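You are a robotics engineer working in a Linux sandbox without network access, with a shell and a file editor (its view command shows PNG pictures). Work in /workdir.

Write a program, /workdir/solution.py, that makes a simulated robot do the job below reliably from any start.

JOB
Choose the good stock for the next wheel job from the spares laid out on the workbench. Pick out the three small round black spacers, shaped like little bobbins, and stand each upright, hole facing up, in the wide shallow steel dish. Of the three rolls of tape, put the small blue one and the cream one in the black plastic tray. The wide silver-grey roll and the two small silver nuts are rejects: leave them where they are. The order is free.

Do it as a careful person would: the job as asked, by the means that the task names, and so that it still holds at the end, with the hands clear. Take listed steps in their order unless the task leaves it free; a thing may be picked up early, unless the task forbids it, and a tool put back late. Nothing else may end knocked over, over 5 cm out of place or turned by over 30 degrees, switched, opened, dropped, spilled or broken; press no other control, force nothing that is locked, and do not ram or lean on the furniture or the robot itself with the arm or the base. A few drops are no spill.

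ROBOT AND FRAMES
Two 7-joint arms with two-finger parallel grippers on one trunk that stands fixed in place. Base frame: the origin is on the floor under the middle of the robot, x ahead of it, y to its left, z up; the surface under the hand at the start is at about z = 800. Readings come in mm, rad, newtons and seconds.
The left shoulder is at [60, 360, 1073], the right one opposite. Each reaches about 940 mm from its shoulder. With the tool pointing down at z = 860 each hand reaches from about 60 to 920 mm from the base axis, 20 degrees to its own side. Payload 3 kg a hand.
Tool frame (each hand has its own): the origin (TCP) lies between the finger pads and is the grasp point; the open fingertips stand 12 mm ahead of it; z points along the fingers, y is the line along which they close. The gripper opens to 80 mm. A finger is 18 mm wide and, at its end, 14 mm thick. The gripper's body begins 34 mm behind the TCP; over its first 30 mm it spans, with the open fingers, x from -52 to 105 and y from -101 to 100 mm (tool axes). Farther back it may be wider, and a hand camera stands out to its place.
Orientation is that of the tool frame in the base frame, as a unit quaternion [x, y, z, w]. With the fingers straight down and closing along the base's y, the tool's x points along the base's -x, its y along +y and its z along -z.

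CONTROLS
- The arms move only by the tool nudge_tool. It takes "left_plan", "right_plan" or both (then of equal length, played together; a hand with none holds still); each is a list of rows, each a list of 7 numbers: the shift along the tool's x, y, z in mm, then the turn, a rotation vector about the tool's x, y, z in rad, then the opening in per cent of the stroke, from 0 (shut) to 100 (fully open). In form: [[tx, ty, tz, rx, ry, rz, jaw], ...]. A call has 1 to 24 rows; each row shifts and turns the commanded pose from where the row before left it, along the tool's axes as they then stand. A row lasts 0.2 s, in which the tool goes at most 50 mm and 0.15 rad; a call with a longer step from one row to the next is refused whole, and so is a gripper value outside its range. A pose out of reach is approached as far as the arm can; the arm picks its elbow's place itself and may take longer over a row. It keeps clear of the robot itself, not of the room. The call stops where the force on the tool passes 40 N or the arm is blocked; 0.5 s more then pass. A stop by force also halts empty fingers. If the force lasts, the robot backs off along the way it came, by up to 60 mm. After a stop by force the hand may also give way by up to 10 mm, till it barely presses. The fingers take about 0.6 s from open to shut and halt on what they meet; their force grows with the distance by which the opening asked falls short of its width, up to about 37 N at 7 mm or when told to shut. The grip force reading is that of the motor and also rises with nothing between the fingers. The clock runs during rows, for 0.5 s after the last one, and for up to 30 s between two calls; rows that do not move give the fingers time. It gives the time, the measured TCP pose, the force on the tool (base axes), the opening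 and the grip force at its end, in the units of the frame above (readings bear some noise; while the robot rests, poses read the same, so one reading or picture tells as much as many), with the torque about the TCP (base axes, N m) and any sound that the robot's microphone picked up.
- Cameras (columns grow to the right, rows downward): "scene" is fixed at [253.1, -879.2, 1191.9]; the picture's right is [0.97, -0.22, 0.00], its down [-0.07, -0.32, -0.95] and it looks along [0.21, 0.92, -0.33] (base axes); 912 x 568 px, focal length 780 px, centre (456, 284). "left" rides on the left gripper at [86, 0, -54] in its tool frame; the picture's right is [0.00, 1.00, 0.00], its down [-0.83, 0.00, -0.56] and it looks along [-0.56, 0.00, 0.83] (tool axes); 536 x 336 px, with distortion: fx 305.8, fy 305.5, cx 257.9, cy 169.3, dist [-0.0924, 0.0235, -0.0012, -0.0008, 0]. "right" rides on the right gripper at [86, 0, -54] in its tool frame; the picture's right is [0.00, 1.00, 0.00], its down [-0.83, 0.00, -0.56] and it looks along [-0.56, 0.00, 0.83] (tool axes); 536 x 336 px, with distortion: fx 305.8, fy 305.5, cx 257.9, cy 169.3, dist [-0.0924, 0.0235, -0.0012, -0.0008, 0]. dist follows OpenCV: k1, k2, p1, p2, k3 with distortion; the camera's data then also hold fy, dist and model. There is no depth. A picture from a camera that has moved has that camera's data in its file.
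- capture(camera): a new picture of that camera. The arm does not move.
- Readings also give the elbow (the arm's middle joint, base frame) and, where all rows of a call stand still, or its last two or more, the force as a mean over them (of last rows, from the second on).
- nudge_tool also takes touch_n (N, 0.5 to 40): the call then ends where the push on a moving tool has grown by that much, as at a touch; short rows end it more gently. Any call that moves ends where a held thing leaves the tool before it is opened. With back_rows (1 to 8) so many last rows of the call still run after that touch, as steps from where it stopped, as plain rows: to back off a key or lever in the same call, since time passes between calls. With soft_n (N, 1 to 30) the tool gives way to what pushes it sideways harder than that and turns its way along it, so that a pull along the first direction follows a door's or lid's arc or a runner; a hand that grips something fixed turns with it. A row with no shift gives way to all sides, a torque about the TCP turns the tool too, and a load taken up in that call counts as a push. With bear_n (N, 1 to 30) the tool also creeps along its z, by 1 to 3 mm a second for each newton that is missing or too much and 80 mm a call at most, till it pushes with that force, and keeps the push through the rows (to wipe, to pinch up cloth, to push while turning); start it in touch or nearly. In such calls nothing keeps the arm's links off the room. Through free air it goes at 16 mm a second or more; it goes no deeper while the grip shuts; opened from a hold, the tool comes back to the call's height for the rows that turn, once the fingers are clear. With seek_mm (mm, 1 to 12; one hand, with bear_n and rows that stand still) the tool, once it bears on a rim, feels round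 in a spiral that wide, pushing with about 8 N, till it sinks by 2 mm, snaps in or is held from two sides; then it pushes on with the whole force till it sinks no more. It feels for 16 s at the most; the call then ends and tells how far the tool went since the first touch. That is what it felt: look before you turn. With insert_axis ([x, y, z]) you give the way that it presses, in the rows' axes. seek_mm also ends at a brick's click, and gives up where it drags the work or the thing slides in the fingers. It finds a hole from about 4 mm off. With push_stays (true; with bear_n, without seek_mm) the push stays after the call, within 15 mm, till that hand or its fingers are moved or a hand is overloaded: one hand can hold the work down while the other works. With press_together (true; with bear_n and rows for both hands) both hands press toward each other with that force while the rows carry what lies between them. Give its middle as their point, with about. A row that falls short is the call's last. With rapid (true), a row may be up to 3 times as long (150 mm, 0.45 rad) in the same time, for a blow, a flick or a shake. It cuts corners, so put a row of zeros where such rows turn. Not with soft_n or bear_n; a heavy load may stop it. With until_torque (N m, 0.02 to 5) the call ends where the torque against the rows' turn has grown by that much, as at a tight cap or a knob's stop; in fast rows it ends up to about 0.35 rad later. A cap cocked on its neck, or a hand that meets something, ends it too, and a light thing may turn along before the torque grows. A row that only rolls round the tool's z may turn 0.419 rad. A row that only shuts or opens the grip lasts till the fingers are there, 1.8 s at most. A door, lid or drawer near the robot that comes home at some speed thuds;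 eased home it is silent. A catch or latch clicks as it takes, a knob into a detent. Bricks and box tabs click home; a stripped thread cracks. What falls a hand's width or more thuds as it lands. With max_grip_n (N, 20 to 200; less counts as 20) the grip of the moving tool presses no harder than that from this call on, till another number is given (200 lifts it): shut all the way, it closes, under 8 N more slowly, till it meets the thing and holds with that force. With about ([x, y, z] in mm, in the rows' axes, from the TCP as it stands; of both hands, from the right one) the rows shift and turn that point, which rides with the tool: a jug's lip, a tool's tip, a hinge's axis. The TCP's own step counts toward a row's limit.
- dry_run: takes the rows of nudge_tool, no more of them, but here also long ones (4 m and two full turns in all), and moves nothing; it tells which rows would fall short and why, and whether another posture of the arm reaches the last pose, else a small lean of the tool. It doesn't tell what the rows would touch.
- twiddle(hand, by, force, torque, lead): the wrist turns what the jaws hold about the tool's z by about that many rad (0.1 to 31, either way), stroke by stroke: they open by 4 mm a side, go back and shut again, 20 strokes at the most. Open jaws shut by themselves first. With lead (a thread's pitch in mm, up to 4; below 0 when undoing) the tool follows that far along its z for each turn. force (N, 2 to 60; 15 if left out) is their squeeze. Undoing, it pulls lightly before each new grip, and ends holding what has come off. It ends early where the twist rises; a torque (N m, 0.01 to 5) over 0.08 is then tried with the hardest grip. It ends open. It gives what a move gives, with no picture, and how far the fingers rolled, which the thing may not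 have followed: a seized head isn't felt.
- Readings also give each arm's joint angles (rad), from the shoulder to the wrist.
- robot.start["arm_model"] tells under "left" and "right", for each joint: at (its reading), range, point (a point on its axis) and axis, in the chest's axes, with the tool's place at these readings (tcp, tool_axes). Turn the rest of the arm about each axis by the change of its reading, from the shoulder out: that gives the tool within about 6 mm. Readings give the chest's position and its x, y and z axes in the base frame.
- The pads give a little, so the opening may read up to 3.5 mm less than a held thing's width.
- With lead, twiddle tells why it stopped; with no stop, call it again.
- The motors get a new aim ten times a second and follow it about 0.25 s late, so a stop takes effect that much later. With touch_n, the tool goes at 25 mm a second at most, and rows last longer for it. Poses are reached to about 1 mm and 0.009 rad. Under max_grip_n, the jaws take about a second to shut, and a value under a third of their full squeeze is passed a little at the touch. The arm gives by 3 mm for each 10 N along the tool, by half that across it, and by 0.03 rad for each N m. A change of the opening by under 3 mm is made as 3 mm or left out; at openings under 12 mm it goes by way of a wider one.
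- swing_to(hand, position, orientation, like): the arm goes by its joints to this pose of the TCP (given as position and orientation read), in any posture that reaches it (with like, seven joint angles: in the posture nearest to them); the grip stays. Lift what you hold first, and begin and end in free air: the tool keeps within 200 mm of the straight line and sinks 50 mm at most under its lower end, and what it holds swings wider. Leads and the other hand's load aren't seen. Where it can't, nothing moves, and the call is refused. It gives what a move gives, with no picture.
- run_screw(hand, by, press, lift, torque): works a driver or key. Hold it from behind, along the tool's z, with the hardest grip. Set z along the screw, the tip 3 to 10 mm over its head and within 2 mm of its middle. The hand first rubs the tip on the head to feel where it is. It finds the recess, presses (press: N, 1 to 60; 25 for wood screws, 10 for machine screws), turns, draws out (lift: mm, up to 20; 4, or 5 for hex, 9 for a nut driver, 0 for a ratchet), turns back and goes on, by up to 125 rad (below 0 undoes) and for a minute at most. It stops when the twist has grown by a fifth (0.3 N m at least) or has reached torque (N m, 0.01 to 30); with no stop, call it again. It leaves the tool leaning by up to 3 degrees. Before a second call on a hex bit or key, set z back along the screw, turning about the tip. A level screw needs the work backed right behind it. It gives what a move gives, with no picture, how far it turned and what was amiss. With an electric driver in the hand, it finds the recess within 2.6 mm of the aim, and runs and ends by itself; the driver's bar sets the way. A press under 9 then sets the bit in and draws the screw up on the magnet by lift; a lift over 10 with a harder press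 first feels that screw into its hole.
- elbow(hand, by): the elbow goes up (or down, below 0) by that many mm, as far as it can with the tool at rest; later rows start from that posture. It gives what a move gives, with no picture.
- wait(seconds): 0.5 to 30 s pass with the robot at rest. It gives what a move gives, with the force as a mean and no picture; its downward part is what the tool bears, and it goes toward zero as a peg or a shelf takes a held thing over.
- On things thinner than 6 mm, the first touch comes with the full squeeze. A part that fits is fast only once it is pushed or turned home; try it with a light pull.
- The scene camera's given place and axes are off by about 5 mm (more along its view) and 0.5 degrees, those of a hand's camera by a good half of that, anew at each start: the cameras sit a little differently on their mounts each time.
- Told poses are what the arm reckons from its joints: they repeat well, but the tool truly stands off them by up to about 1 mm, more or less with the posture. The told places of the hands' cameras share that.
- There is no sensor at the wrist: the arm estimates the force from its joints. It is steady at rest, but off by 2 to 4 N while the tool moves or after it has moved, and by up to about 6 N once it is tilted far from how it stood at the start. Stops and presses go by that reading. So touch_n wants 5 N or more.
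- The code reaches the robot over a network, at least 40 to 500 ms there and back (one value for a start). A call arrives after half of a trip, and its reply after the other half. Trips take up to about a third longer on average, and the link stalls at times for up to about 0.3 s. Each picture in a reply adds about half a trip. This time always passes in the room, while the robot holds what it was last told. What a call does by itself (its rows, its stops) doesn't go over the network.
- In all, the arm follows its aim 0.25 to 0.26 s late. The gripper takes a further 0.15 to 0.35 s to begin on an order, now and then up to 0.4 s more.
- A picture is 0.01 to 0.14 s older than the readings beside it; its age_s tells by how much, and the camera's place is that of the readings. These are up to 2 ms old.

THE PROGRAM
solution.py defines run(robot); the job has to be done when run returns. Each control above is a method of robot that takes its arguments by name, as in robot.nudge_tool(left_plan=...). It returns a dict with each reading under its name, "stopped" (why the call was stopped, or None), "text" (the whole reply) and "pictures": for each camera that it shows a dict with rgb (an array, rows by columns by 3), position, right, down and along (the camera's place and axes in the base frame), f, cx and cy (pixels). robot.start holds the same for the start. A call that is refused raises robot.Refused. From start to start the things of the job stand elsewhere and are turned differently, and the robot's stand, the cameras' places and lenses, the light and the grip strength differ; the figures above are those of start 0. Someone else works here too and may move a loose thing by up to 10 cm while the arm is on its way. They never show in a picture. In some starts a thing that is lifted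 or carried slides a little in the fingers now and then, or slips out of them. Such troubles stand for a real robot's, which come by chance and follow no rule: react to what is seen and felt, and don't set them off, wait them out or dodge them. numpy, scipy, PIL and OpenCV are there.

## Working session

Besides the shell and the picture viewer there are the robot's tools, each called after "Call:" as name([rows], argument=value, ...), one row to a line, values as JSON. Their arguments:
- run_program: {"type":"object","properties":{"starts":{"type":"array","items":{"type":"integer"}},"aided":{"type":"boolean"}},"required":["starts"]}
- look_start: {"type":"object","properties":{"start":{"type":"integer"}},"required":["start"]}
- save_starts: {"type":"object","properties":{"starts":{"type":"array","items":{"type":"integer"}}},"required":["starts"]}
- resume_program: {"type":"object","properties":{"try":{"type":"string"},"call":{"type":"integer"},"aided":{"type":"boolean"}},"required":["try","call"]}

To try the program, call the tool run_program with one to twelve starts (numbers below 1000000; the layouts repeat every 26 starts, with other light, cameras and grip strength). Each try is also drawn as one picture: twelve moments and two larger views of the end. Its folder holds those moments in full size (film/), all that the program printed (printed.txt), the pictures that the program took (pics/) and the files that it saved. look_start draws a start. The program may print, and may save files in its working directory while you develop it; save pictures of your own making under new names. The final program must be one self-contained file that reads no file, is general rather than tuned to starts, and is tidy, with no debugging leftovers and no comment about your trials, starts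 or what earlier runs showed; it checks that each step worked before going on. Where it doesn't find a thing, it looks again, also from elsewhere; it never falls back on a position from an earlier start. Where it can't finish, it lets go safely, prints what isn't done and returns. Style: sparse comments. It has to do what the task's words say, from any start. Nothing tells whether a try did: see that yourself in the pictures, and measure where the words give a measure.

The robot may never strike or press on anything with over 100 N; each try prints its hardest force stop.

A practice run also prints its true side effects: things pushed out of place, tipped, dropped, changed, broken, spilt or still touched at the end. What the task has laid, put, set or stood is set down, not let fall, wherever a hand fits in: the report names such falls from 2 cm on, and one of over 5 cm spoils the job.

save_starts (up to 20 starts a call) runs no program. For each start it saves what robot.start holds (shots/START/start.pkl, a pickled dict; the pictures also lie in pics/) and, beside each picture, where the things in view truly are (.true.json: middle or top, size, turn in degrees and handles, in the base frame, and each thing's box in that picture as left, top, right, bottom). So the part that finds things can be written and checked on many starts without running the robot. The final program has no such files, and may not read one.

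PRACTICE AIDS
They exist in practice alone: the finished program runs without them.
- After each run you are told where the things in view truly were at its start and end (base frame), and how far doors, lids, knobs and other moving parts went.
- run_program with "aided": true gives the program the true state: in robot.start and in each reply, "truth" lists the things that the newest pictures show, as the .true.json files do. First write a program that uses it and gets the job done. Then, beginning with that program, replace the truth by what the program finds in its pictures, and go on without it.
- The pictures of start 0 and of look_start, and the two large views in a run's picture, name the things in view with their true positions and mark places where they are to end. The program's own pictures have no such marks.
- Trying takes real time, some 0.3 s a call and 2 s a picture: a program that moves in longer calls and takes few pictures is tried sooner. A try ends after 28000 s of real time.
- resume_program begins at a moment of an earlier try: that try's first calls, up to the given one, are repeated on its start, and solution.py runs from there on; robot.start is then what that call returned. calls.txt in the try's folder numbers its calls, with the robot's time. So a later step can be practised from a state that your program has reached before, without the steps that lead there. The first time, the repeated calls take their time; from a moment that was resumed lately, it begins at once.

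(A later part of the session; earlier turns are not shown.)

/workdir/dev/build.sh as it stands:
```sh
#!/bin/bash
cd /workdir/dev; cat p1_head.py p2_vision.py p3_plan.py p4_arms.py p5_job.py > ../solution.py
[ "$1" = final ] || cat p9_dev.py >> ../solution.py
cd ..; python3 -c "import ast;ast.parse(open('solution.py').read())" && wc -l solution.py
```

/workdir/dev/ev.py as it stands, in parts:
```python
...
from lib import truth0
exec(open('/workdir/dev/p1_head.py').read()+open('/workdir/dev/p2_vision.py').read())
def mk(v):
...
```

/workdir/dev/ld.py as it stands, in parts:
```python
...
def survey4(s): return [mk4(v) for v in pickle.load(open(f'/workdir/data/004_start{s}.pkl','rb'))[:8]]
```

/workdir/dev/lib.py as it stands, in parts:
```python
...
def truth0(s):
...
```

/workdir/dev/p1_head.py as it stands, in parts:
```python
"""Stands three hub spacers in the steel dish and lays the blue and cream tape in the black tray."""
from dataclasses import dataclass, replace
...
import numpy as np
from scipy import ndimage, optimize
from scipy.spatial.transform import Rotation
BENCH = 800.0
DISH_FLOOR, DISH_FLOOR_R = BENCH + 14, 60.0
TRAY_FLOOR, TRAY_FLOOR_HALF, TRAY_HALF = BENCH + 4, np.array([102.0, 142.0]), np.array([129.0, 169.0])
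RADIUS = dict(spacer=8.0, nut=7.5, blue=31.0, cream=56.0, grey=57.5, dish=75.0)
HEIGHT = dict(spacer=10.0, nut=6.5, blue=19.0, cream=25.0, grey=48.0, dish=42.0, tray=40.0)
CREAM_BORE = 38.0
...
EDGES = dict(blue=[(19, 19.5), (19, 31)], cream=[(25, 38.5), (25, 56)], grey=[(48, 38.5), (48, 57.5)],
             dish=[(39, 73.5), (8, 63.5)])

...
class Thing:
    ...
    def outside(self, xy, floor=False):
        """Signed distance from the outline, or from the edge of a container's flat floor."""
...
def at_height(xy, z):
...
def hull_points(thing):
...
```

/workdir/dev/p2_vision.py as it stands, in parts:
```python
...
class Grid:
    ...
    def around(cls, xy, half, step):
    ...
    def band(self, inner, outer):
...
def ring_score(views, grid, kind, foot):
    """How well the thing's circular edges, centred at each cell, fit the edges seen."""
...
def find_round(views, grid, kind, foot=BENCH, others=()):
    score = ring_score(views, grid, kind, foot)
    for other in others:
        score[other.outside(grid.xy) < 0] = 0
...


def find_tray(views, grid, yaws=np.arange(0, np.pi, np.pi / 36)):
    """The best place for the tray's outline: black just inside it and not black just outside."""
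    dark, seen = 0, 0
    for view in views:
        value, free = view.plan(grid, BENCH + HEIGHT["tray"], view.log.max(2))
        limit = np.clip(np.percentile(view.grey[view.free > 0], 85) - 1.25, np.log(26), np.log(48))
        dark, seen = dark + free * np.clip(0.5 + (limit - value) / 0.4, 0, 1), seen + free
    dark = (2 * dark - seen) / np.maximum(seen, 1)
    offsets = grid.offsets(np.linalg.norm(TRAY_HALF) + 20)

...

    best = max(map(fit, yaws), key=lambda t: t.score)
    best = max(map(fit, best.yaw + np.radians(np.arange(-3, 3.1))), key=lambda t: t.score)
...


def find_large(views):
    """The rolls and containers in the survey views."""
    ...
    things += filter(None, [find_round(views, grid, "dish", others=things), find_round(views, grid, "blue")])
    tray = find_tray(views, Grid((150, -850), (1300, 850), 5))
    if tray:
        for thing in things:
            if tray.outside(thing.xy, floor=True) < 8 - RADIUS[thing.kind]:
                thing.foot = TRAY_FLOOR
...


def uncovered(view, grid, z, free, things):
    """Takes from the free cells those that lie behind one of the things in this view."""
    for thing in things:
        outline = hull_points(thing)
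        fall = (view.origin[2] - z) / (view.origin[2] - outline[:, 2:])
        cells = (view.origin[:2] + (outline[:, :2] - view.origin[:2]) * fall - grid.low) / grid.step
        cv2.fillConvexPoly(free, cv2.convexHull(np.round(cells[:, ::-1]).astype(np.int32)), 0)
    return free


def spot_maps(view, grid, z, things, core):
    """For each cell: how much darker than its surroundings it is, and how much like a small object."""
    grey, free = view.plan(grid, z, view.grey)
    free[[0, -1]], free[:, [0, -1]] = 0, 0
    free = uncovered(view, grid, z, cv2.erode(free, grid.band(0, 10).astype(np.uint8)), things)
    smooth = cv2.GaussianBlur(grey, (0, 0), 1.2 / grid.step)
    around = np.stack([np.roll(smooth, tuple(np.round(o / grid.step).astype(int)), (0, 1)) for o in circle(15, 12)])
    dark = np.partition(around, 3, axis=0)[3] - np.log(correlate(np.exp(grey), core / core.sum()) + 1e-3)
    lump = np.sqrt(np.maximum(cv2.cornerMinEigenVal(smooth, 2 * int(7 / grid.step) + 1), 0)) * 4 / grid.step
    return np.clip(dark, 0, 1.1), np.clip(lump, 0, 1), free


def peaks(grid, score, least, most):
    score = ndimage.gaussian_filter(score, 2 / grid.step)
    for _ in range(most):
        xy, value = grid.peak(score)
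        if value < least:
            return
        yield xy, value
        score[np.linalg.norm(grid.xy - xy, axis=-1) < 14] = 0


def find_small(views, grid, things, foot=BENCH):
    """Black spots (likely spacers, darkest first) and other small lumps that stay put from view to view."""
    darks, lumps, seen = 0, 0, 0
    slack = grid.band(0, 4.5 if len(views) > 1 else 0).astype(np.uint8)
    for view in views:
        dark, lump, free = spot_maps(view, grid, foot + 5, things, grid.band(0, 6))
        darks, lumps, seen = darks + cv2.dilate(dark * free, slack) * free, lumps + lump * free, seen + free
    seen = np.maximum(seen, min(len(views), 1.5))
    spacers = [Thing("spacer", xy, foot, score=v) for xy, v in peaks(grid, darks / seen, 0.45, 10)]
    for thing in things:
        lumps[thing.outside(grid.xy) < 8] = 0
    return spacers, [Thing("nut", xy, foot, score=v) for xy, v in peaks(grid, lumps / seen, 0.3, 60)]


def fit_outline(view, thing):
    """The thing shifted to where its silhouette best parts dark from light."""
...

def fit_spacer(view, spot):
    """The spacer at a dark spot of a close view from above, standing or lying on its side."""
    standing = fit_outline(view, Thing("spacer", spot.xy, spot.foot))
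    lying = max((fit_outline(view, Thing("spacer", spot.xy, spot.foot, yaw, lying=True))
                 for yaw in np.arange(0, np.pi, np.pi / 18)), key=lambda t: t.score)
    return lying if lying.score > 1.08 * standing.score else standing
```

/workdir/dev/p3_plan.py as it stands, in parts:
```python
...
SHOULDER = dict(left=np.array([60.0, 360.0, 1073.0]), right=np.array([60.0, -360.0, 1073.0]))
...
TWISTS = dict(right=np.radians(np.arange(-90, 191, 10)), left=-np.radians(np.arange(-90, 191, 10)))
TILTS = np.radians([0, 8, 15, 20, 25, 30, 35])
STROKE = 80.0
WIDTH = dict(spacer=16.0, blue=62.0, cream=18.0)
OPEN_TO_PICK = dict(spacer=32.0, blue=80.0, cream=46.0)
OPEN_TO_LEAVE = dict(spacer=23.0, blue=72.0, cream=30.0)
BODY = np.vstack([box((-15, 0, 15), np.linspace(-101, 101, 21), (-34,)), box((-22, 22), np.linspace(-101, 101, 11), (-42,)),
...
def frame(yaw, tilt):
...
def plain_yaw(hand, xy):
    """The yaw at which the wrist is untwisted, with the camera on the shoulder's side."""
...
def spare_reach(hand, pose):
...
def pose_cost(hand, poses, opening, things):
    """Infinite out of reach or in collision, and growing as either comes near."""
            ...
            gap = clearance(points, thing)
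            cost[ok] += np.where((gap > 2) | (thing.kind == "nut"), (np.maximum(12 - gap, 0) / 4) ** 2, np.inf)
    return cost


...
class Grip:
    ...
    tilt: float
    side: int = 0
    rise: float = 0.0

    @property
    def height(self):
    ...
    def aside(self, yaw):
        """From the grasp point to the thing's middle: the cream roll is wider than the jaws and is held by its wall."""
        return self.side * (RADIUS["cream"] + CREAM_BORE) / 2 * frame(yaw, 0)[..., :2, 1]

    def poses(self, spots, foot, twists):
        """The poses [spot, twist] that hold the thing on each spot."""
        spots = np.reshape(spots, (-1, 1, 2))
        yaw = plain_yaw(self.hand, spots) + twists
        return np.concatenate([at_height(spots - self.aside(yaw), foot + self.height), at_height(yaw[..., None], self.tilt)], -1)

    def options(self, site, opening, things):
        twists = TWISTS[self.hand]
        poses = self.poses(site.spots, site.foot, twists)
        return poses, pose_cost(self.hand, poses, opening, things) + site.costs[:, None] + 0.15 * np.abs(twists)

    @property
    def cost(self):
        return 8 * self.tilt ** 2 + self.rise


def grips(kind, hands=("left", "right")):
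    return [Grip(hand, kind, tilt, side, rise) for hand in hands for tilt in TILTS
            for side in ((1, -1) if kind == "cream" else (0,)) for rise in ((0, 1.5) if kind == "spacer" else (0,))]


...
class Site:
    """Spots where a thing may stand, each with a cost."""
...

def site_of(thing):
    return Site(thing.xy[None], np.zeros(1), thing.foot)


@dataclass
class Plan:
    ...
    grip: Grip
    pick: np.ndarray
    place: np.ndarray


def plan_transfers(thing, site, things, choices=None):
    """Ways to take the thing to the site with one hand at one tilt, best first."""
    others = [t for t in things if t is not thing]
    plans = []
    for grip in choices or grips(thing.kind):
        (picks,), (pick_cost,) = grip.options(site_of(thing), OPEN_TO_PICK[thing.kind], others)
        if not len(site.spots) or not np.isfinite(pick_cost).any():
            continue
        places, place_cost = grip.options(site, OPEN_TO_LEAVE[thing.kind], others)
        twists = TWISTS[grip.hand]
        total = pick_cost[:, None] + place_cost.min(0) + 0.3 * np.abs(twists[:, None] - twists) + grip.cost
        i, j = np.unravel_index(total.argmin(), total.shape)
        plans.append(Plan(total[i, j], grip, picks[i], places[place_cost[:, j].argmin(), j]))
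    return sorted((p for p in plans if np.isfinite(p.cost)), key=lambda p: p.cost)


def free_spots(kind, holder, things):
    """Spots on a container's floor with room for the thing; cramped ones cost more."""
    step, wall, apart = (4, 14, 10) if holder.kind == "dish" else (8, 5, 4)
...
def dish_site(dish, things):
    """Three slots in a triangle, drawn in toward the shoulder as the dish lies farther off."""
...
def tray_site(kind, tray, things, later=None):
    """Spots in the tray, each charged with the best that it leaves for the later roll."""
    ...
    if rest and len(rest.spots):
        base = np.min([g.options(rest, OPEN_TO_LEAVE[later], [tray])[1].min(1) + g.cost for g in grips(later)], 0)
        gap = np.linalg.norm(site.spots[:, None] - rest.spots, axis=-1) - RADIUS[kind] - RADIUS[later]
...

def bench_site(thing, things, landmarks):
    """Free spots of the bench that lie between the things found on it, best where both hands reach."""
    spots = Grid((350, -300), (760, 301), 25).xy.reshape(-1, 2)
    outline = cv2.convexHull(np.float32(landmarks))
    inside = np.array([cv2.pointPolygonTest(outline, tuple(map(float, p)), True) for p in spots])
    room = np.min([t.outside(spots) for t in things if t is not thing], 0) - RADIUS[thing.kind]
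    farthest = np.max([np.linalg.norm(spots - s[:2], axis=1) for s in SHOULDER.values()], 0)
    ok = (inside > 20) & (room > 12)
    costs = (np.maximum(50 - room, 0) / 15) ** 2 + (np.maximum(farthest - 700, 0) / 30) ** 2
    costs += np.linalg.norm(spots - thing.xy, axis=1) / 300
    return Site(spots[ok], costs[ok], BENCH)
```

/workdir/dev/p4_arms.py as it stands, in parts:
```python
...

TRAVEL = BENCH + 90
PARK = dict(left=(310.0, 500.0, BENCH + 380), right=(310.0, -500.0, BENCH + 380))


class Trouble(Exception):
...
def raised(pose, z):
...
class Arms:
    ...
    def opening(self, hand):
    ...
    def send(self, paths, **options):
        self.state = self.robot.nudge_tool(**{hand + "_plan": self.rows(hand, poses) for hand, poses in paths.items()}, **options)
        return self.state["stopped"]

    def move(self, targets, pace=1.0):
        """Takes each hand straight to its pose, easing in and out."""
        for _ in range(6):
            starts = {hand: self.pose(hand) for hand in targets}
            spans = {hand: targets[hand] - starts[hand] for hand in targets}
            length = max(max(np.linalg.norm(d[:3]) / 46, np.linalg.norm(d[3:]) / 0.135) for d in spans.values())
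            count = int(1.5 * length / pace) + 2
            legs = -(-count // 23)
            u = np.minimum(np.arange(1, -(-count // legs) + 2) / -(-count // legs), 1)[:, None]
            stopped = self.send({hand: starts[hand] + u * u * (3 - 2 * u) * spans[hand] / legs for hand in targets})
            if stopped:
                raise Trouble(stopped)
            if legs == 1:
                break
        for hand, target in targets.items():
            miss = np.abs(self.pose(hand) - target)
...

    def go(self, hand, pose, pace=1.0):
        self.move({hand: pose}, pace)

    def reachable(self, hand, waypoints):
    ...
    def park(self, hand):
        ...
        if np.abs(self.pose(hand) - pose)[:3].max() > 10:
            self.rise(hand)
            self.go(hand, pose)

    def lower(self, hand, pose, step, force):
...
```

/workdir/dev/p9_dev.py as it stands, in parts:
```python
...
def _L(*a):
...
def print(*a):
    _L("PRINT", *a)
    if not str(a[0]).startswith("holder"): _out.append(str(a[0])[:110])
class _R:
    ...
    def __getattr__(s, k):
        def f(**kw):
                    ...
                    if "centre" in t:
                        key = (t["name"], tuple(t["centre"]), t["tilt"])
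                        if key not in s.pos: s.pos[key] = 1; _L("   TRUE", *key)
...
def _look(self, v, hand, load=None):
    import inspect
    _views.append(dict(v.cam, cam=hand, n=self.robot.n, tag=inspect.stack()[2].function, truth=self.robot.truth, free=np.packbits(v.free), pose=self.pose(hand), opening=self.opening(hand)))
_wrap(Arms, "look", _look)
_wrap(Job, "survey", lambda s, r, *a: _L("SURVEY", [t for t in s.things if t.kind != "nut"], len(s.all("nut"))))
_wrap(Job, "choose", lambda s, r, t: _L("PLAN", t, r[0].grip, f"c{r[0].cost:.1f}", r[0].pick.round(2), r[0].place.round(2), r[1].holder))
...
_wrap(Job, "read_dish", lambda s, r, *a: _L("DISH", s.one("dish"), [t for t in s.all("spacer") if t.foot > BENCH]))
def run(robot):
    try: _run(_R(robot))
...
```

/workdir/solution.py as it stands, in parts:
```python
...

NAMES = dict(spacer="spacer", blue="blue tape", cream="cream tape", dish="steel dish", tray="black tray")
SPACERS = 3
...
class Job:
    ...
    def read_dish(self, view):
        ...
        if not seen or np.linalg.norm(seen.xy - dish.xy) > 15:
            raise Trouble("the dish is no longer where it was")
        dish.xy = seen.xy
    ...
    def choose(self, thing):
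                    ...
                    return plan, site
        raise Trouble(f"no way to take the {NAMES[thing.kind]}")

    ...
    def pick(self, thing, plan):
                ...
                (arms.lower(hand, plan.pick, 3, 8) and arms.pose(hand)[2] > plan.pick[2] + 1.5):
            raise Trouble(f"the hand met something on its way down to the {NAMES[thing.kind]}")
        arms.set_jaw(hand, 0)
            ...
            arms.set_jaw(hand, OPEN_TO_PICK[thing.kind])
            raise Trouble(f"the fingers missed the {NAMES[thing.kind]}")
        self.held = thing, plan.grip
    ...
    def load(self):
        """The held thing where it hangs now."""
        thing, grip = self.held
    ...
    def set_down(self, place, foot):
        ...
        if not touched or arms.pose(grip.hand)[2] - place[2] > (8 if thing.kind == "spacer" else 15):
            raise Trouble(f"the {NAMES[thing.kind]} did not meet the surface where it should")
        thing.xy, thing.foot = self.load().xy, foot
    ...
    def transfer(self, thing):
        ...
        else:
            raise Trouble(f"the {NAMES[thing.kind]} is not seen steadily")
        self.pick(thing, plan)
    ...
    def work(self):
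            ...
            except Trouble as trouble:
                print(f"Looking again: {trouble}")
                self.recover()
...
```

```bash
cd /workdir && python3 - <<'E'
def edit(p, pairs):
    s=open(p).read()
    for a,b in pairs:
        assert s.count(a)==1,(p,a,s.count(a))
        s=s.replace(a,b)
    open(p,'w').write(s)
edit('dev/p1_head.py',[
('from scipy import ndimage, optimize','from scipy import ndimage'),
('grey=57.5, dish=75.0)','grey=57.5, dish=75.0, clutter=15.0)'),
('dish=42.0, tray=40.0)','dish=42.0, tray=40.0, clutter=125.0)'),
('dish=[(39, 73.5), (8, 63.5)]','dish=[(41, 74), (13, 62.5)]'),
])
edit('dev/p2_vision.py',[
('''    score = ring_score(views, grid, kind, foot)
''','''    # From close by, a small error in the camera's height changes how large a ring looks.
    score = np.max([ring_score(views, grid, kind, foot + dz) for dz in ((-3.5, 0, 3.5) if len(views) == 1 else (0,))], 0)
'''),
('''def find_tray(views, grid, yaws=np.arange(0, np.pi, np.pi / 36)):
    """The best place for the tray's outline: black just inside it and not black just outside."""
    dark, seen = 0, 0
    for view in views:
        value, free = view.plan(grid, BENCH + HEIGHT["tray"], view.log.max(2))
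        limit = np.clip(np.percentile(view.grey[view.free > 0], 85) - 1.25, np.log(26), np.log(48))
        dark, seen = dark + free * np.clip(0.5 + (limit - value) / 0.4, 0, 1), seen + free
    dark = (2 * dark - seen) / np.maximum(seen, 1)
''','''def uncovered(view, grid, z, free, things):
    """Takes from the free cells those that one of the things covers in this view."""
    for thing in things:
        outline = hull_points(thing)
        fall = (view.origin[2] - z) / (view.origin[2] - outline[:, 2:])
        cells = (view.origin[:2] + (outline[:, :2] - view.origin[:2]) * fall - grid.low) / grid.step
        cv2.fillConvexPoly(free, cv2.convexHull(np.round(cells[:, ::-1]).astype(np.int32)), 0)
    return free


def blackness(views, grid, z, things=()):
    """From 1 where all views show black at that height to -1 where none does."""
    dark, seen = 0, 0
    for view in views:
        value, free = view.plan(grid, z, view.log.max(2))
        free = uncovered(view, grid, z, free, things)
        limit = np.clip(np.percentile(view.grey[view.free > 0], 85) - 1.25, np.log(26), np.log(48))
        dark, seen = dark + free * np.clip(0.5 + (limit - value) / 0.4, 0, 1), seen + free
    return (2 * dark - seen) / np.maximum(seen, 1)


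def find_clutter(views, things):
    """Posts that stand for tall dark things, such as the wheel's tyre."""
    grid = Grid((300, -800), (1150, 600), 5)
    black = ndimage.binary_opening(blackness(views, grid, BENCH + 100, things) > 0, np.ones((4, 4)))
    return [Thing("clutter", xy) for xy in grid.xy[::4, ::4][black[::4, ::4]]]


def find_tray(views):
    """The best place for the tray's outline: black just inside it and not black just outside."""
    grid = Grid((150, -850), (1300, 850), 5)
    dark = blackness(views, grid, BENCH + HEIGHT["tray"])
'''),
('best = max(map(fit, yaws), key','best = max(map(fit, np.radians(np.arange(0, 180, 5))), key'),
('find_tray(views, Grid((150, -850), (1300, 850), 5))','find_tray(views)'),
('< 8 - RADIUS[thing.kind]:','< 12 - RADIUS[thing.kind]:'),
('''def uncovered(view, grid, z, free, things):
    """Takes from the free cells those that lie behind one of the things in this view."""
    for thing in things:
        outline = hull_points(thing)
        fall = (view.origin[2] - z) / (view.origin[2] - outline[:, 2:])
        cells = (view.origin[:2] + (outline[:, :2] - view.origin[:2]) * fall - grid.low) / grid.step
        cv2.fillConvexPoly(free, cv2.convexHull(np.round(cells[:, ::-1]).astype(np.int32)), 0)
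    return free


''',''),
('''def find_small(views, grid, things, foot=BENCH):
    """Black spots (likely spacers, darkest first) and other small lumps that stay put from view to view."""
    darks, lumps, seen = 0, 0, 0
    slack = grid.band(0, 4.5 if len(views) > 1 else 0).astype(np.uint8)
    for view in views:
        dark, lump, free = spot_maps(view, grid, foot + 5, things, grid.band(0, 6))
        darks, lumps, seen = darks + cv2.dilate(dark * free, slack) * free, lumps + lump * free, seen + free
    seen = np.maximum(seen, min(len(views), 1.5))
    spacers = [Thing("spacer", xy, foot, score=v) for xy, v in peaks(grid, darks / seen, 0.45, 10)]
    for thing in things:
        lumps[thing.outside(grid.xy) < 8] = 0
    return spacers, [Thing("nut", xy, foot, score=v) for xy, v in peaks(grid, lumps / seen, 0.3, 60)]
''','''def find_small(views, things):
    """Black spots (likely spacers) and other small lumps that stay put on the bench from view to view."""
    grid = Grid((150, -850), (1050, 750), 2)
    darks, lumps, seen = 0, 0, 0
    slack = grid.band(0, 4.5).astype(np.uint8)
    for view in views:
        dark, lump, free = spot_maps(view, grid, BENCH + 5, things, grid.band(0, 6))
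        darks, lumps, seen = darks + cv2.dilate(dark * free, slack) * free, lumps + lump * free, seen + free
    seen = np.maximum(seen, 1.5)
    spacers = [Thing("spacer", xy, score=v) for xy, v in peaks(grid, darks / seen, 0.6, 10)]
    for thing in things + spacers:
        lumps[thing.outside(grid.xy) < 14] = 0
    return spacers, [Thing("nut", xy, score=v) for xy, v in peaks(grid, lumps / seen, 0.3, 60)]
'''),
('''def fit_spacer(view, spot):
    """The spacer at a dark spot of a close view from above, standing or lying on its side."""
    standing = fit_outline(view, Thing("spacer", spot.xy, spot.foot))
    lying = max((fit_outline(view, Thing("spacer", spot.xy, spot.foot, yaw, lying=True))
                 for yaw in np.arange(0, np.pi, np.pi / 18)), key=lambda t: t.score)
    return lying if lying.score > 1.08 * standing.score else standing
''','''def fit_spacer(view, xy, foot):
    standing = fit_outline(view, Thing("spacer", xy, foot))
    lying = max((fit_outline(view, Thing("spacer", xy, foot, yaw, lying=True))
                 for yaw in np.arange(0, np.pi, np.pi / 18)), key=lambda t: t.score)
    return lying if lying.score > 1.08 * standing.score else standing


def find_spacers(view, around, reach, foot):
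    """The spacers, standing or lying, in a close view from above; the steel floor of the dish is dark itself."""
    grid = Grid.around(around, reach + 25, 1)
    dark, _, free = spot_maps(view, grid, foot + 6, [], grid.band(4, 7))
    least_dark, least_fit = (0.85, 0.6) if foot == BENCH else (0.12, 0.4)
    fits = [fit_spacer(view, xy, foot) for xy, _ in peaks(grid, dark * free, least_dark, 10)
            if np.linalg.norm(xy - around) < reach]
    found = []
    for spacer in sorted(fits, key=lambda s: -s.score):
        if spacer.score > least_fit and all(s.outside(spacer.xy) > 2 for s in found):
            found.append(spacer)
    return found
'''),
])
edit('dev/p3_plan.py',[
('''TILTS = np.radians([0, 8, 15, 20, 25, 30, 35])
''','''TILTS = np.radians([0, 8, 15, 20, 25, 30, 35])
# A lying spacer is taken leaning back and set down leaning forward, with the wrist out to the side where it stays high.
RIGHTING_PICK_TILTS, RIGHTING_TILT = np.radians([-20, -10, 0]), np.radians(47)
RIGHTING_TWISTS = np.radians([-90, -75, -60, 60, 75, 90])
'''),
('WIDTH = dict(spacer=16.0, blue=62.0, cream=18.0)','HELD_OPENINGS = dict(spacer=(12, 18), blue=(57, 65), cream=(14, 22))'),
('''            cost[ok] += np.where((gap > 2) | (thing.kind == "nut"), (np.maximum(12 - gap, 0) / 4) ** 2, np.inf)
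''','''            unsure = thing.kind in ("nut", "clutter")
            cost[ok] += np.where((gap > 2) | unsure, (np.clip(12 - gap, 0, 14) / 4) ** 2, np.inf)
'''),
('''    side: int = 0
    rise: float = 0.0
''','''    side: int = 0
    rise: float = 0.0
    rights: bool = False
'''),
('''        return self.side * (RADIUS["cream"] + CREAM_BORE) / 2 * frame(yaw, 0)[..., :2, 1]
''','''        offset = [8 * np.tan(self.tilt) * self.rights, self.side * (RADIUS["cream"] + CREAM_BORE) / 2]
        return frame(yaw, 0)[..., :2, :2] @ offset
'''),
('''    def poses(self, spots, foot, twists):
        """The poses [spot, twist] that hold the thing on each spot."""
        spots = np.reshape(spots, (-1, 1, 2))
        yaw = plain_yaw(self.hand, spots) + twists
        return np.concatenate([at_height(spots - self.aside(yaw), foot + self.height), at_height(yaw[..., None], self.tilt)], -1)

    def options(self, site, opening, things):
        twists = TWISTS[self.hand]
        poses = self.poses(site.spots, site.foot, twists)
        return poses, pose_cost(self.hand, poses, opening, things) + site.costs[:, None] + 0.15 * np.abs(twists)

    @property
    def cost(self):
        return 8 * self.tilt ** 2 + self.rise


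def grips(kind, hands=("left", "right")):
    return [Grip(hand, kind, tilt, side, rise) for hand in hands for tilt in TILTS
            for side in ((1, -1) if kind == "cream" else (0,)) for rise in ((0, 1.5) if kind == "spacer" else (0,))]
''','''    def options(self, site, opening, things, twists):
        """The poses [spot, twist] that hold the thing on each spot, and their costs."""
        spots = site.spots[:, None]
        yaw = plain_yaw(self.hand, spots) + twists
        poses = np.concatenate([at_height(spots - self.aside(yaw), site.foot + self.height),
                                at_height(yaw[..., None], self.tilt)], -1)
        return poses, pose_cost(self.hand, poses, opening, things) + site.costs[:, None] + 0.15 * np.abs(twists)

    @property
    def cost(self):
        return 8 * (self.tilt - RIGHTING_PICK_TILTS[0] if self.rights else self.tilt ** 2) + self.rise


def grips(kind):
    return [Grip(hand, kind, tilt, side, rise) for hand in SHOULDER for tilt in TILTS
            for side in ((1, -1) if kind == "cream" else (0,)) for rise in ((0, 1.5) if kind == "spacer" else (0,))]


def righting_grips():
    return [Grip(hand, "spacer", tilt, rights=True) for hand in SHOULDER for tilt in RIGHTING_PICK_TILTS]
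'''),
('''def site_of(thing):
    return Site(thing.xy[None], np.zeros(1), thing.foot)


''',''),
('''    pick: np.ndarray
    place: np.ndarray


def plan_transfers(thing, site, things, choices=None):
    """Ways to take the thing to the site with one hand at one tilt, best first."""
    others = [t for t in things if t is not thing]
    plans = []
    for grip in choices or grips(thing.kind):
        (picks,), (pick_cost,) = grip.options(site_of(thing), OPEN_TO_PICK[thing.kind], others)
        if not len(site.spots) or not np.isfinite(pick_cost).any():
            continue
        places, place_cost = grip.options(site, OPEN_TO_LEAVE[thing.kind], others)
        twists = TWISTS[grip.hand]
        total = pick_cost[:, None] + place_cost.min(0) + 0.3 * np.abs(twists[:, None] - twists) + grip.cost
        i, j = np.unravel_index(total.argmin(), total.shape)
        plans.append(Plan(total[i, j], grip, picks[i], places[place_cost[:, j].argmin(), j]))
''','''    pick: np.ndarray
    place: np.ndarray
    site: Site


def plan_transfers(thing, site, others, choices):
    """Ways to take the thing to the site with one hand, best first."""
    start, plans = Site(thing.xy[None], np.zeros(1), thing.foot), []
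    for grip in choices if len(site.spots) else ():
        taking, leaving, end_grip = TWISTS[grip.hand], TWISTS[grip.hand], grip
        if grip.rights:
            along = (thing.yaw - plain_yaw(grip.hand, thing.xy)) % np.pi + np.pi * np.arange(-2, 2)
            taking = along[(along >= taking.min()) & (along <= taking.max())]
            leaving, end_grip = RIGHTING_TWISTS, replace(grip, tilt=RIGHTING_TILT)
        (picks,), (pick_cost,) = grip.options(start, OPEN_TO_PICK[thing.kind], others, taking)
        if not np.isfinite(pick_cost).any():
            continue
        places, place_cost = end_grip.options(site, OPEN_TO_LEAVE[thing.kind], others, leaving)
        total = pick_cost[:, None] + place_cost.min(0) + 0.3 * np.abs(taking[:, None] - leaving) + grip.cost
        i, j = np.unravel_index(total.argmin(), total.shape)
        plans.append(Plan(total[i, j], grip, picks[i], places[place_cost[:, j].argmin(), j], site))
'''),
('g.options(rest, OPEN_TO_LEAVE[later], [tray])[1].min(1) + g.cost for g in grips(later)], 0)',
 'g.options(rest, OPEN_TO_LEAVE[later], [tray], TWISTS[g.hand])[1].min(1) + g.cost\n                       for g in grips(later)], 0)'),
('''def bench_site(thing, things, landmarks):
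    """Free spots of the bench that lie between the things found on it, best where both hands reach."""
    spots = Grid((350, -300), (760, 301), 25).xy.reshape(-1, 2)
    outline = cv2.convexHull(np.float32(landmarks))
    inside = np.array([cv2.pointPolygonTest(outline, tuple(map(float, p)), True) for p in spots])
    room = np.min([t.outside(spots) for t in things if t is not thing], 0) - RADIUS[thing.kind]
    farthest = np.max([np.linalg.norm(spots - s[:2], axis=1) for s in SHOULDER.values()], 0)
    ok = (inside > 20) & (room > 12)
''','''def depth_within(landmarks, spots):
    """The bench is known to be there between the things that were found on it."""
    outline = cv2.convexHull(np.float32(landmarks))
    depths = [cv2.pointPolygonTest(outline, (float(x), float(y)), True) for x, y in spots.reshape(-1, 2)]
    return np.reshape(depths, spots.shape[:-1])


def bench_site(thing, others, landmarks):
    """Free spots of the bench, best where both hands reach."""
    spots = Grid((350, -300), (760, 301), 25).xy.reshape(-1, 2)
    room = np.min([t.outside(spots) for t in others], 0, initial=100) - RADIUS[thing.kind]
    farthest = np.max([np.linalg.norm(spots - s[:2], axis=1) for s in SHOULDER.values()], 0)
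    ok = (depth_within(landmarks, spots) > 20) & (room > 12)
'''),
('''    return Site(spots[ok], costs[ok], BENCH)
''','''    return Site(spots[ok], costs[ok], BENCH)


def detour(grip, start, goal, others, landmarks):
    """The bend in the way that keeps the load most over bare bench."""
    span = goal - start
    along, across = np.r_[span[:2], 0, 0, 0], np.r_[-span[1], span[0], 0, 0, 0]
    bends = np.array([a * along + b * across for a in (0, -0.2, 0.2) for b in np.linspace(-0.4, 0.4, 21)])
    u = np.linspace(0, 1, 31)[:, None, None]
    poses = start + u * span + 4 * u * (1 - u) * bends
    load = poses[..., :2] + grip.aside(poses[..., 3])
    risk = 1 + np.clip(-depth_within(landmarks, load) / 4 - 2, 0, None) + np.clip(8 - spare_reach(grip.hand, poses), 0, None) * 10
    for thing in others:
        gap = thing.outside(poses) - 110 if thing.kind == "clutter" else thing.outside(load) - RADIUS[grip.kind]
        risk = risk + dict(nut=1, spacer=2, tray=10).get(thing.kind, 5) * np.clip(1 - gap / 25, 0, 1)
    return bends[(np.linalg.norm(np.diff(load, axis=0), axis=-1) * risk[1:]).sum(0).argmin()]


def look_pose(hand, xy, z, yaw):
    """A pose at that height, heading about so, whose camera looks steeply down on xy, clear of the fingers."""
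    yaws, tilts = (a.ravel() for a in np.meshgrid(plain_yaw(hand, xy) + TWISTS[hand], TILTS))
    camera = frame(yaws, tilts) @ [86, 0, -54]
    ahead = (np.tan(0.42 - tilts) * (z + camera[:, 2] - BENCH))[:, None] * frame(yaws, 0)[:, :2, 0]
    poses = np.column_stack([at_height(xy - camera[:, :2] + ahead, z), yaws, tilts])
    return poses[(np.abs(yaws - yaw) + np.abs(tilts - 0.27) + np.maximum(15 - spare_reach(hand, poses), 0)).argmin()]
'''),
])
edit('dev/p4_arms.py',[
('''TRAVEL = BENCH + 90
''','''TRAVEL = BENCH + 90
CARRY = BENCH + 53
'''),
('''        self.state = self.robot.nudge_tool(**{hand + "_plan": self.rows(hand, poses) for hand, poses in paths.items()}, **options)
        return self.state["stopped"]

    def move(self, targets, pace=1.0):
        """Takes each hand straight to its pose, easing in and out."""
        for _ in range(6):
            starts = {hand: self.pose(hand) for hand in targets}
            spans = {hand: targets[hand] - starts[hand] for hand in targets}
            length = max(max(np.linalg.norm(d[:3]) / 46, np.linalg.norm(d[3:]) / 0.135) for d in spans.values())
            count = int(1.5 * length / pace) + 2
            legs = -(-count // 23)
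            u = np.minimum(np.arange(1, -(-count // legs) + 2) / -(-count // legs), 1)[:, None]
            stopped = self.send({hand: starts[hand] + u * u * (3 - 2 * u) * spans[hand] / legs for hand in targets})
            if stopped:
                raise Trouble(stopped)
            if legs == 1:
                break
''','''        plans = {hand + "_plan": self.rows(hand, poses) for hand, poses in paths.items()}
        try:
            self.state = self.robot.nudge_tool(**plans, **options)
        except self.robot.Refused as refusal:
            raise Trouble(f"a move was refused: {refusal}")
        return self.state["stopped"]

    def move(self, targets, pace=1.0, bend=np.zeros(5)):
        """Takes each hand to its pose, easing in and out; halfway it stands off the straight line by the bend."""
        starts = {hand: self.pose(hand) for hand in targets}
        spans = {hand: targets[hand] - starts[hand] for hand in targets}
        length = max(max((np.linalg.norm(d[:3]) + 2 * np.linalg.norm(bend)) / 46, np.linalg.norm(d[3:]) / 0.135)
                     for d in spans.values())
        count = int(1.5 * length / pace) + 2
        legs = -(-count // 23)
        count = -(-count // legs)
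        t = np.minimum(np.arange(1, count + 2) / count, 1)[:, None]
        for leg in range(legs):
            u = (leg + t * t * (3 - 2 * t)) / legs
            stopped = self.send({hand: starts[hand] + u * spans[hand] + 4 * u * (1 - u) * bend for hand in targets})
            if stopped:
                raise Trouble(stopped)
'''),
('''    def go(self, hand, pose, pace=1.0):
        self.move({hand: pose}, pace)
''','''    def go(self, hand, pose, **options):
        self.move({hand: pose}, **options)
'''),
('''            self.rise(hand)
            self.go(hand, pose)
''','''            self.rise(hand, BENCH + 200)
            self.go(hand, pose)
'''),
])
E
cat > dev/p5_job.py <<'E'


# ---------------------------------------------------------------- the job

NAMES = dict(spacer="spacer", blue="blue tape", cream="cream tape")
HOLDERS = dict(spacer="dish", blue="tray", cream="tray")
WANTED = dict(spacer=3, blue=1, cream=1)
TRIES_EACH = 8
SURELY_BLACK = 0.95
# Survey stations: x, tilt in degrees, y of the left hand, y of the right hand.
STATIONS = [(430, 25, 400, -100), (430, 25, 100, -400), (640, 8, 100, -400), (640, 8, 400, -100)]
STATION_SHIFTS = [(0, 0), (-70, 110), (-40, -110)]


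def count_near(spots, xy, reach=20):
    return sum(np.linalg.norm(spot - xy) < reach for spot in spots)


class Job:
    def __init__(self, robot):
        self.arms = Arms(robot)
        self.things, self.landmarks, self.bumps = [], [], []
        self.setbacks, self.not_spacers = [], []
        self.tries = dict.fromkeys(WANTED, 0)
        self.held = None

    def all(self, kind):
        return [t for t in self.things if t.kind == kind]

    def one(self, kind):
        return next(iter(self.all(kind)), None)

    def others(self, *things):
        return [t for t in self.things + self.bumps if t not in things]

    def placed(self, kind):
        return [t for t in self.all(kind) if t.foot > BENCH and not t.lying
                and (kind != "spacer" or self.one("dish").outside(t.xy, floor=True) < -18)]

    def undone(self):
        return [kind for kind, count in WANTED.items() if len(self.placed(kind)) < count]

    def survey(self, shift):
        arms, views = self.arms, []
        for hand in SHOULDER:
            if arms.pose(hand)[2] < BENCH + 200:
                arms.park(hand)
        arms.jaw = dict(left=0.0, right=0.0)
        for x, tilt, *ys in STATIONS:
            arms.move({hand: np.r_[x + shift[0], y + shift[1], BENCH + 360, np.pi, np.radians(tilt)]
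                       for hand, y in zip(("left", "right"), ys)})
            views += [arms.look("left"), arms.look("right")]
        large = find_large(views)
        clutter = find_clutter(views, large)
        spots, lumps = find_small(views, large)
        spots = [s for s in spots if count_near([p[:2] for p in SHOULDER.values()], s.xy, 900)
                 and not count_near([c.xy for c in clutter], s.xy, 50)]
        self.things = large + clutter + lumps
        for spot in spots:
            ruled_out = count_near(self.not_spacers, spot.xy) > (spot.score > SURELY_BLACK)
            self.things.append(replace(spot, kind="nut") if ruled_out else spot)
        self.landmarks += [t.xy for t in large]
        self.landmarks += [s.xy for s in spots if s.score > SURELY_BLACK]
        dish = self.one("dish")
        if dish:
            hand = min(SHOULDER, key=lambda h: np.linalg.norm(dish.xy - SHOULDER[h][:2]))
            self.take_over(hand)
            self.inspect_dish(hand)

    def take_over(self, hand):
        self.arms.park("left" if hand == "right" else "right")
        self.arms.rise(hand)

    def view_of(self, hand, thing, yaw):
        self.arms.go(hand, look_pose(hand, thing.xy, TRAVEL if thing.kind == "spacer" else BENCH + 125, yaw))
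        return self.arms.look(hand)

    def inspect_dish(self, hand):
        dish = self.one("dish")
        view = self.view_of(hand, dish, self.arms.pose(hand)[3])
        dish.xy = (find_round([view], Grid.around(dish.xy, 130, 1), "dish") or dish).xy
        self.things = [t for t in self.things if t.kind != "spacer" or t.foot == BENCH]
        self.things += find_spacers(view, dish.xy, DISH_FLOOR_R, DISH_FLOOR)

    def ways(self, thing):
        """Sites and grips in order of preference; a spot on the bench lets the other hand or another grip go on."""
        others = self.others(thing)
        bench = bench_site(thing, others, self.landmarks)
        if thing.lying:
            yield bench, righting_grips()
        elif thing.kind == "spacer":
            yield dish_site(self.one("dish"), others), grips("spacer")
        else:
            later = "cream" if thing.kind == "blue" and "cream" in self.undone() else None
            yield tray_site(thing.kind, self.one("tray"), others, later), grips(thing.kind)
        yield bench, grips(thing.kind)

    def choose(self, thing):
        for site, choices in self.ways(thing):
            for plan in plan_transfers(thing, site, self.others(thing), choices)[:6]:
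                self.take_over(plan.grip.hand)
                stops = [raised(plan.pick, TRAVEL), plan.pick, raised(plan.pick, TRAVEL), raised(plan.place, TRAVEL), plan.place]
                if self.arms.reachable(plan.grip.hand, stops):
                    return plan
        raise Trouble(f"no way to take the {NAMES[thing.kind]}")

    def find_again(self, hand, thing, yaw):
        """The thing as seen from just above where it is thought to be."""
        view = self.view_of(hand, thing, yaw)
        if thing.kind == "spacer":
            seen = min(find_spacers(view, thing.xy, 20, thing.foot), key=lambda s: thing.outside(s.xy), default=None)
            if not seen:
                self.not_spacers.append(thing.xy)
        else:
            seen = find_round([view], Grid.around(thing.xy, 100, 1), thing.kind, thing.foot)
        if not seen or np.linalg.norm(seen.xy - thing.xy) > 20:
            raise Trouble(f"no {NAMES[thing.kind]} where one was expected")
        return seen

    def aim(self, thing):
        """A plan that still fits after a close look at the thing."""
        for _ in range(3):
            plan = self.choose(thing)
            self.arms.jaw[plan.grip.hand] = OPEN_TO_PICK[thing.kind]
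            seen = self.find_again(plan.grip.hand, thing, plan.pick[3])
            shift = seen.xy - thing.xy
            same = seen.lying == thing.lying and abs(np.sin(seen.yaw - thing.yaw)) < 0.4
            thing.xy, thing.yaw, thing.lying = seen.xy, seen.yaw, seen.lying
            if same and np.linalg.norm(shift) < 8:
                plan.pick[:2] += shift
                return plan
        raise Trouble(f"the {NAMES[thing.kind]} is not seen steadily")

    def pick(self, thing, plan):
        arms, hand = self.arms, plan.grip.hand
        arms.go(hand, raised(plan.pick, TRAVEL - 15))
        if arms.lower(hand, raised(plan.pick, plan.pick[2] + 8), 10, 8) or \
                (arms.lower(hand, plan.pick, 3, 8) and arms.pose(hand)[2] > plan.pick[2] + 1.5):
            p, axes = arms.placement(hand)
            self.bumps = [Thing("nut", (p + axes @ [0, s * (arms.jaw[hand] / 2 + 7), 12])[:2], p[2] - 18) for s in (-1, 1)]
            raise Trouble(f"the hand met something on its way down to the {NAMES[thing.kind]}")
        arms.set_jaw(hand, 0)
        least, most = (7, 20) if thing.lying and not plan.grip.rights else HELD_OPENINGS[thing.kind]
        if not least < arms.opening(hand) < most:
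            arms.set_jaw(hand, OPEN_TO_PICK[thing.kind])
            raise Trouble(f"the fingers missed the {NAMES[thing.kind]}")
        self.held = thing, plan.grip

    def holding(self):
        return self.held and self.arms.opening(self.held[1].hand) > 5

    def check_grip(self):
        if not self.holding():
            raise Trouble(f"the {NAMES[self.held[0].kind]} slipped out")

    def load(self):
        """The held thing where it hangs now."""
        thing, grip = self.held
        pose = self.arms.pose(grip.hand)
        return replace(thing, xy=pose[:2] + replace(grip, tilt=pose[4]).aside(pose[3]), foot=pose[2] - grip.height)

    def carry(self, place, holder=None):
        (thing, grip), arms = self.held, self.arms
        start, goal = raised(arms.pose(grip.hand), CARRY + grip.height), raised(place, CARRY + grip.height)
        arms.go(grip.hand, start, pace=0.7)
        self.check_grip()
        arms.go(grip.hand, goal, pace=0.7, bend=detour(grip, start, goal, self.others(thing, holder), self.landmarks))
        self.check_grip()

    def follow_dish(self, place):
        """Looks at the dish from over it and shifts the place along with it."""
        dish = self.one("dish")
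        view = self.arms.look(self.held[1].hand, self.load())
        seen = find_round([view], Grid.around(dish.xy, 190, 1.5), "dish")
        shift = seen.xy - dish.xy if seen else np.zeros(2)
        if np.linalg.norm(shift) > 12:
            raise Trouble("the dish is no longer where it was")

    def set_down(self, place, foot):
        (thing, grip), arms = self.held, self.arms
        touched = arms.lower(grip.hand, raised(place, place[2] + 7), 10, 6) or \
            arms.lower(grip.hand, raised(place, place[2] - 7), 1.2, 5)
        self.check_grip()
        if not touched or arms.pose(grip.hand)[2] - place[2] > (8 if thing.kind == "spacer" else 15):
            self.bumps = [Thing("nut", self.load().xy, foot)] if touched else []
            raise Trouble(f"the {NAMES[thing.kind]} did not meet the surface where it should")
        if thing.lying:
            thing.lying, thing.yaw = False, 0.0
        thing.xy, thing.foot = self.load().xy, foot
        self.release()

    def release(self):
        (thing, grip), self.held = self.held, None
        self.arms.set_jaw(grip.hand, OPEN_TO_LEAVE[thing.kind])
        self.arms.rise(grip.hand)

    def transfer(self, thing):
        self.tries[thing.kind] += 1
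        self.setbacks.append(thing.xy)
        before = len(self.placed(thing.kind))
        plan = self.aim(thing)
        hand, holder = plan.grip.hand, plan.site.holder
        self.pick(thing, plan)
        self.carry(plan.place, holder)
        if holder and holder.kind == "dish":
            self.follow_dish(plan.place)
        self.set_down(plan.place, plan.site.foot)
        self.setbacks.pop()
        if holder and holder.kind == "dish":
            self.inspect_dish(hand)
            if len(self.placed("spacer")) <= before:
                raise Trouble("the spacer is not seen standing in the dish")
        elif holder:
            thing.xy = self.find_again(hand, thing, plan.place[3]).xy
        self.bumps = []

    def put_aside(self):
        """Sets what is held on a free spot of the bench, or else on whatever is below it."""
        thing, grip = self.held
        others = self.others(thing)
        site = bench_site(self.load(), others, self.landmarks)
        poses, cost = grip.options(site, OPEN_TO_LEAVE[thing.kind], others, TWISTS[grip.hand])
        cost = cost + 1.5 * np.abs(poses[..., 3] - self.arms.pose(grip.hand)[3])
        try:
            if np.isfinite(cost).any():
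                place = poses[np.unravel_index(cost.argmin(), cost.shape)]
                self.carry(place)
                self.set_down(place, BENCH)
        finally:
            if self.holding():
                self.arms.lower(grip.hand, raised(self.arms.pose(grip.hand), BENCH + 8), 5, 6)
                self.release()

    def recover(self):
        """Frees the hands and lifts them clear."""
        try:
            if self.holding():
                self.put_aside()
        except Trouble as trouble:
            print(f"While letting go: {trouble}")
        self.held = None
        for hand in SHOULDER:
            self.arms.rise(hand)

    def next_thing(self):
        """Doubtful spots come last, and things that gave trouble after those that did not."""
        due = [thing for kind in self.undone() if self.one(HOLDERS[kind]) and self.tries[kind] < TRIES_EACH * WANTED[kind]
               for thing in self.all(kind) if thing not in self.placed(kind)]
        return min(due, default=None, key=lambda t: (t.kind == "spacer" and t.foot == BENCH and t.score < SURELY_BLACK,
                                                     count_near(self.setbacks, t.xy)))

    def work(self):
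        fruitless = 0
        for _ in range(30):
            try:
                self.recover()
                self.survey(STATION_SHIFTS[fruitless % len(STATION_SHIFTS)])
                fruitless += not self.next_thing()
                if not self.undone() or fruitless > len(STATION_SHIFTS):
                    return
                while self.next_thing():
                    self.transfer(self.next_thing())
            except Trouble as trouble:
                print(f"Looking again: {trouble}")

    def finish(self):
        for step in (self.recover, lambda: self.arms.park("left"), lambda: self.arms.park("right")):
            try:
                step()
            except Trouble as trouble:
                print(f"While clearing the hands: {trouble}")
        for kind in self.undone():
            print(f"Not done: {WANTED[kind] - len(self.placed(kind))} {NAMES[kind]} not in place in the {HOLDERS[kind]}")
        if not self.undone():
            print("Done.")


def run(robot):
    job = Job(robot)
    job.work()
    job.finish()
E
python3 - <<'E'
p='/workdir/dev/p9_dev.py'; s=open(p).read()
s=s.replace('t["tilt"])','t.get("tilt"))')
a=s.index('_wrap(Job, "survey"'); b=s.index('def run(robot):')
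s=s[:a]+'''_wrap(Job, "survey", lambda s, r, *a: _L("SURVEY", [t for t in s.things if t.kind not in ("nut", "clutter")], len(s.all("nut")), len(s.all("clutter"))))
_wrap(Job, "choose", lambda s, r, t: _L("PLAN", t, r.grip.hand, f"tilt{np.degrees(r.grip.tilt):.0f} side{r.grip.side} rise{r.grip.rise} rights{r.grip.rights} c{r.cost:.1f}", r.pick, r.place, r.site.holder))
_wrap(Job, "find_again", lambda s, r, h, t, y: _L("LOOK", t, "->", r))
_wrap(Job, "inspect_dish", lambda s, r, *a: _L("DISH", s.one("dish"), [t for t in s.all("spacer") if t.foot > BENCH]))
np.set_printoptions(precision=2, suppress=True)
'''+s[b:]
s=s.replace('tag=inspect.stack()[2].function','tag=inspect.stack()[2].function.replace("view_of", inspect.stack()[3].function)')
s=s.replace('if not str(a[0]).startswith("holder"): _out.append(str(a[0])[:110])','_out.append(str(a[0]).replace("Looking again: ", "")[:70])')
open(p,'w').write(s)
E
bash dev/build.sh && python3 - <<'E'
exec(open('/workdir/dev/ld.py').read())
sys.path.insert(0,'/workdir/dev')
from lib import truth0
for s in range(12):
    t0=time.time(); V=survey4(s); T=truth0(s)
    L=find_large(V); C=find_clutter(V,L); sp,lu=find_small(V,L)
    d=[t for t in L if t.kind=='dish'][0]
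    near=[min([np.linalg.norm(c.xy-t.xy) for c in C],default=999) for t in L+sp[:3]]
    print(s,d,np.linalg.norm(d.xy-T['dish'][0][:2]).round(1),len(C),np.round(near),[round(x.score,2) for x in sp],len(lu),f'{time.time()-t0:.1f}s')
E
```

```text
1018 solution.py
0 dish(514.8,-340.6,800|0.64) 3.3 242 [324. 409. 220. 371. 135. 448. 400. 428.] [1.1, 1.1, 1.1, 0.76, 0.76, 0.73, 0.71, 0.71, 0.66, 0.65] 35 7.6s
1 dish(937.3,-327.2,800|0.60) 4.9 2 [666. 509. 120. 403. 568. 486. 548. 694.] [1.1, 1.1, 1.1, 0.62] 10 6.9s
2 dish(896.3,-433.9,800|0.68) 3.3 10 [291. 415. 213. 430. 231. 392. 253. 281.] [1.1, 1.1, 1.1, 0.63, 0.6] 8 7.2s
3 dish(467.8,-396.5,800|0.77) 0.5 178 [366. 428. 214. 315. 134. 357. 282. 294.] [1.1, 1.1, 1.1, 0.89, 0.77, 0.72, 0.71, 0.71, 0.71, 0.7] 37 7.7s
4 dish(853.4,-216.7,800|0.70) 4.7 17 [441. 547. 220. 505. 242. 479. 444. 285.] [1.1, 1.1, 1.1, 0.75, 0.64, 0.63] 11 6.6s
5 dish(823.9,-249.5,800|0.73) 3.2 13 [392. 427. 252. 489. 307. 161. 461. 271.] [1.1, 1.1, 1.1, 0.71, 0.71, 0.64] 8 6.6s
6 dish(923.9,-343.6,800|0.63) 10.6 6 [619. 517. 132. 323. 568. 627. 701. 495.] [1.1, 1.1, 1.1] 7 6.7s
7 dish(723.6,-246.7,800|0.65) 0.7 4 [464. 617. 404. 502. 308. 301. 582. 559.] [1.1, 1.1, 1.1] 12 6.3s
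8 dish(874.0,-590.1,800|0.68) 1.1 17 [ 56. 284. 854. 376. 287. 144. 387. 459.] [1.1, 1.1, 1.08, 0.77, 0.74, 0.72, 0.66] 6 6.4s
9 dish(889.1,-398.8,800|0.60) 5.1 1 [674. 720. 809. 532. 230. 548. 575. 546.] [1.1, 1.1, 1.1, 0.65] 9 5.3s
10 dish(739.3,-232.2,800|0.61) 2.4 49 [298. 345. 289. 403. 192. 445. 236. 156.] [1.1, 1.07, 1.03] 4 5.5s
11 dish(918.5,-281.8,800|0.56) 5.2 7 [683. 442. 271. 328. 491. 610. 205. 227.] [1.1, 1.1, 1.1] 9 7.2s
```

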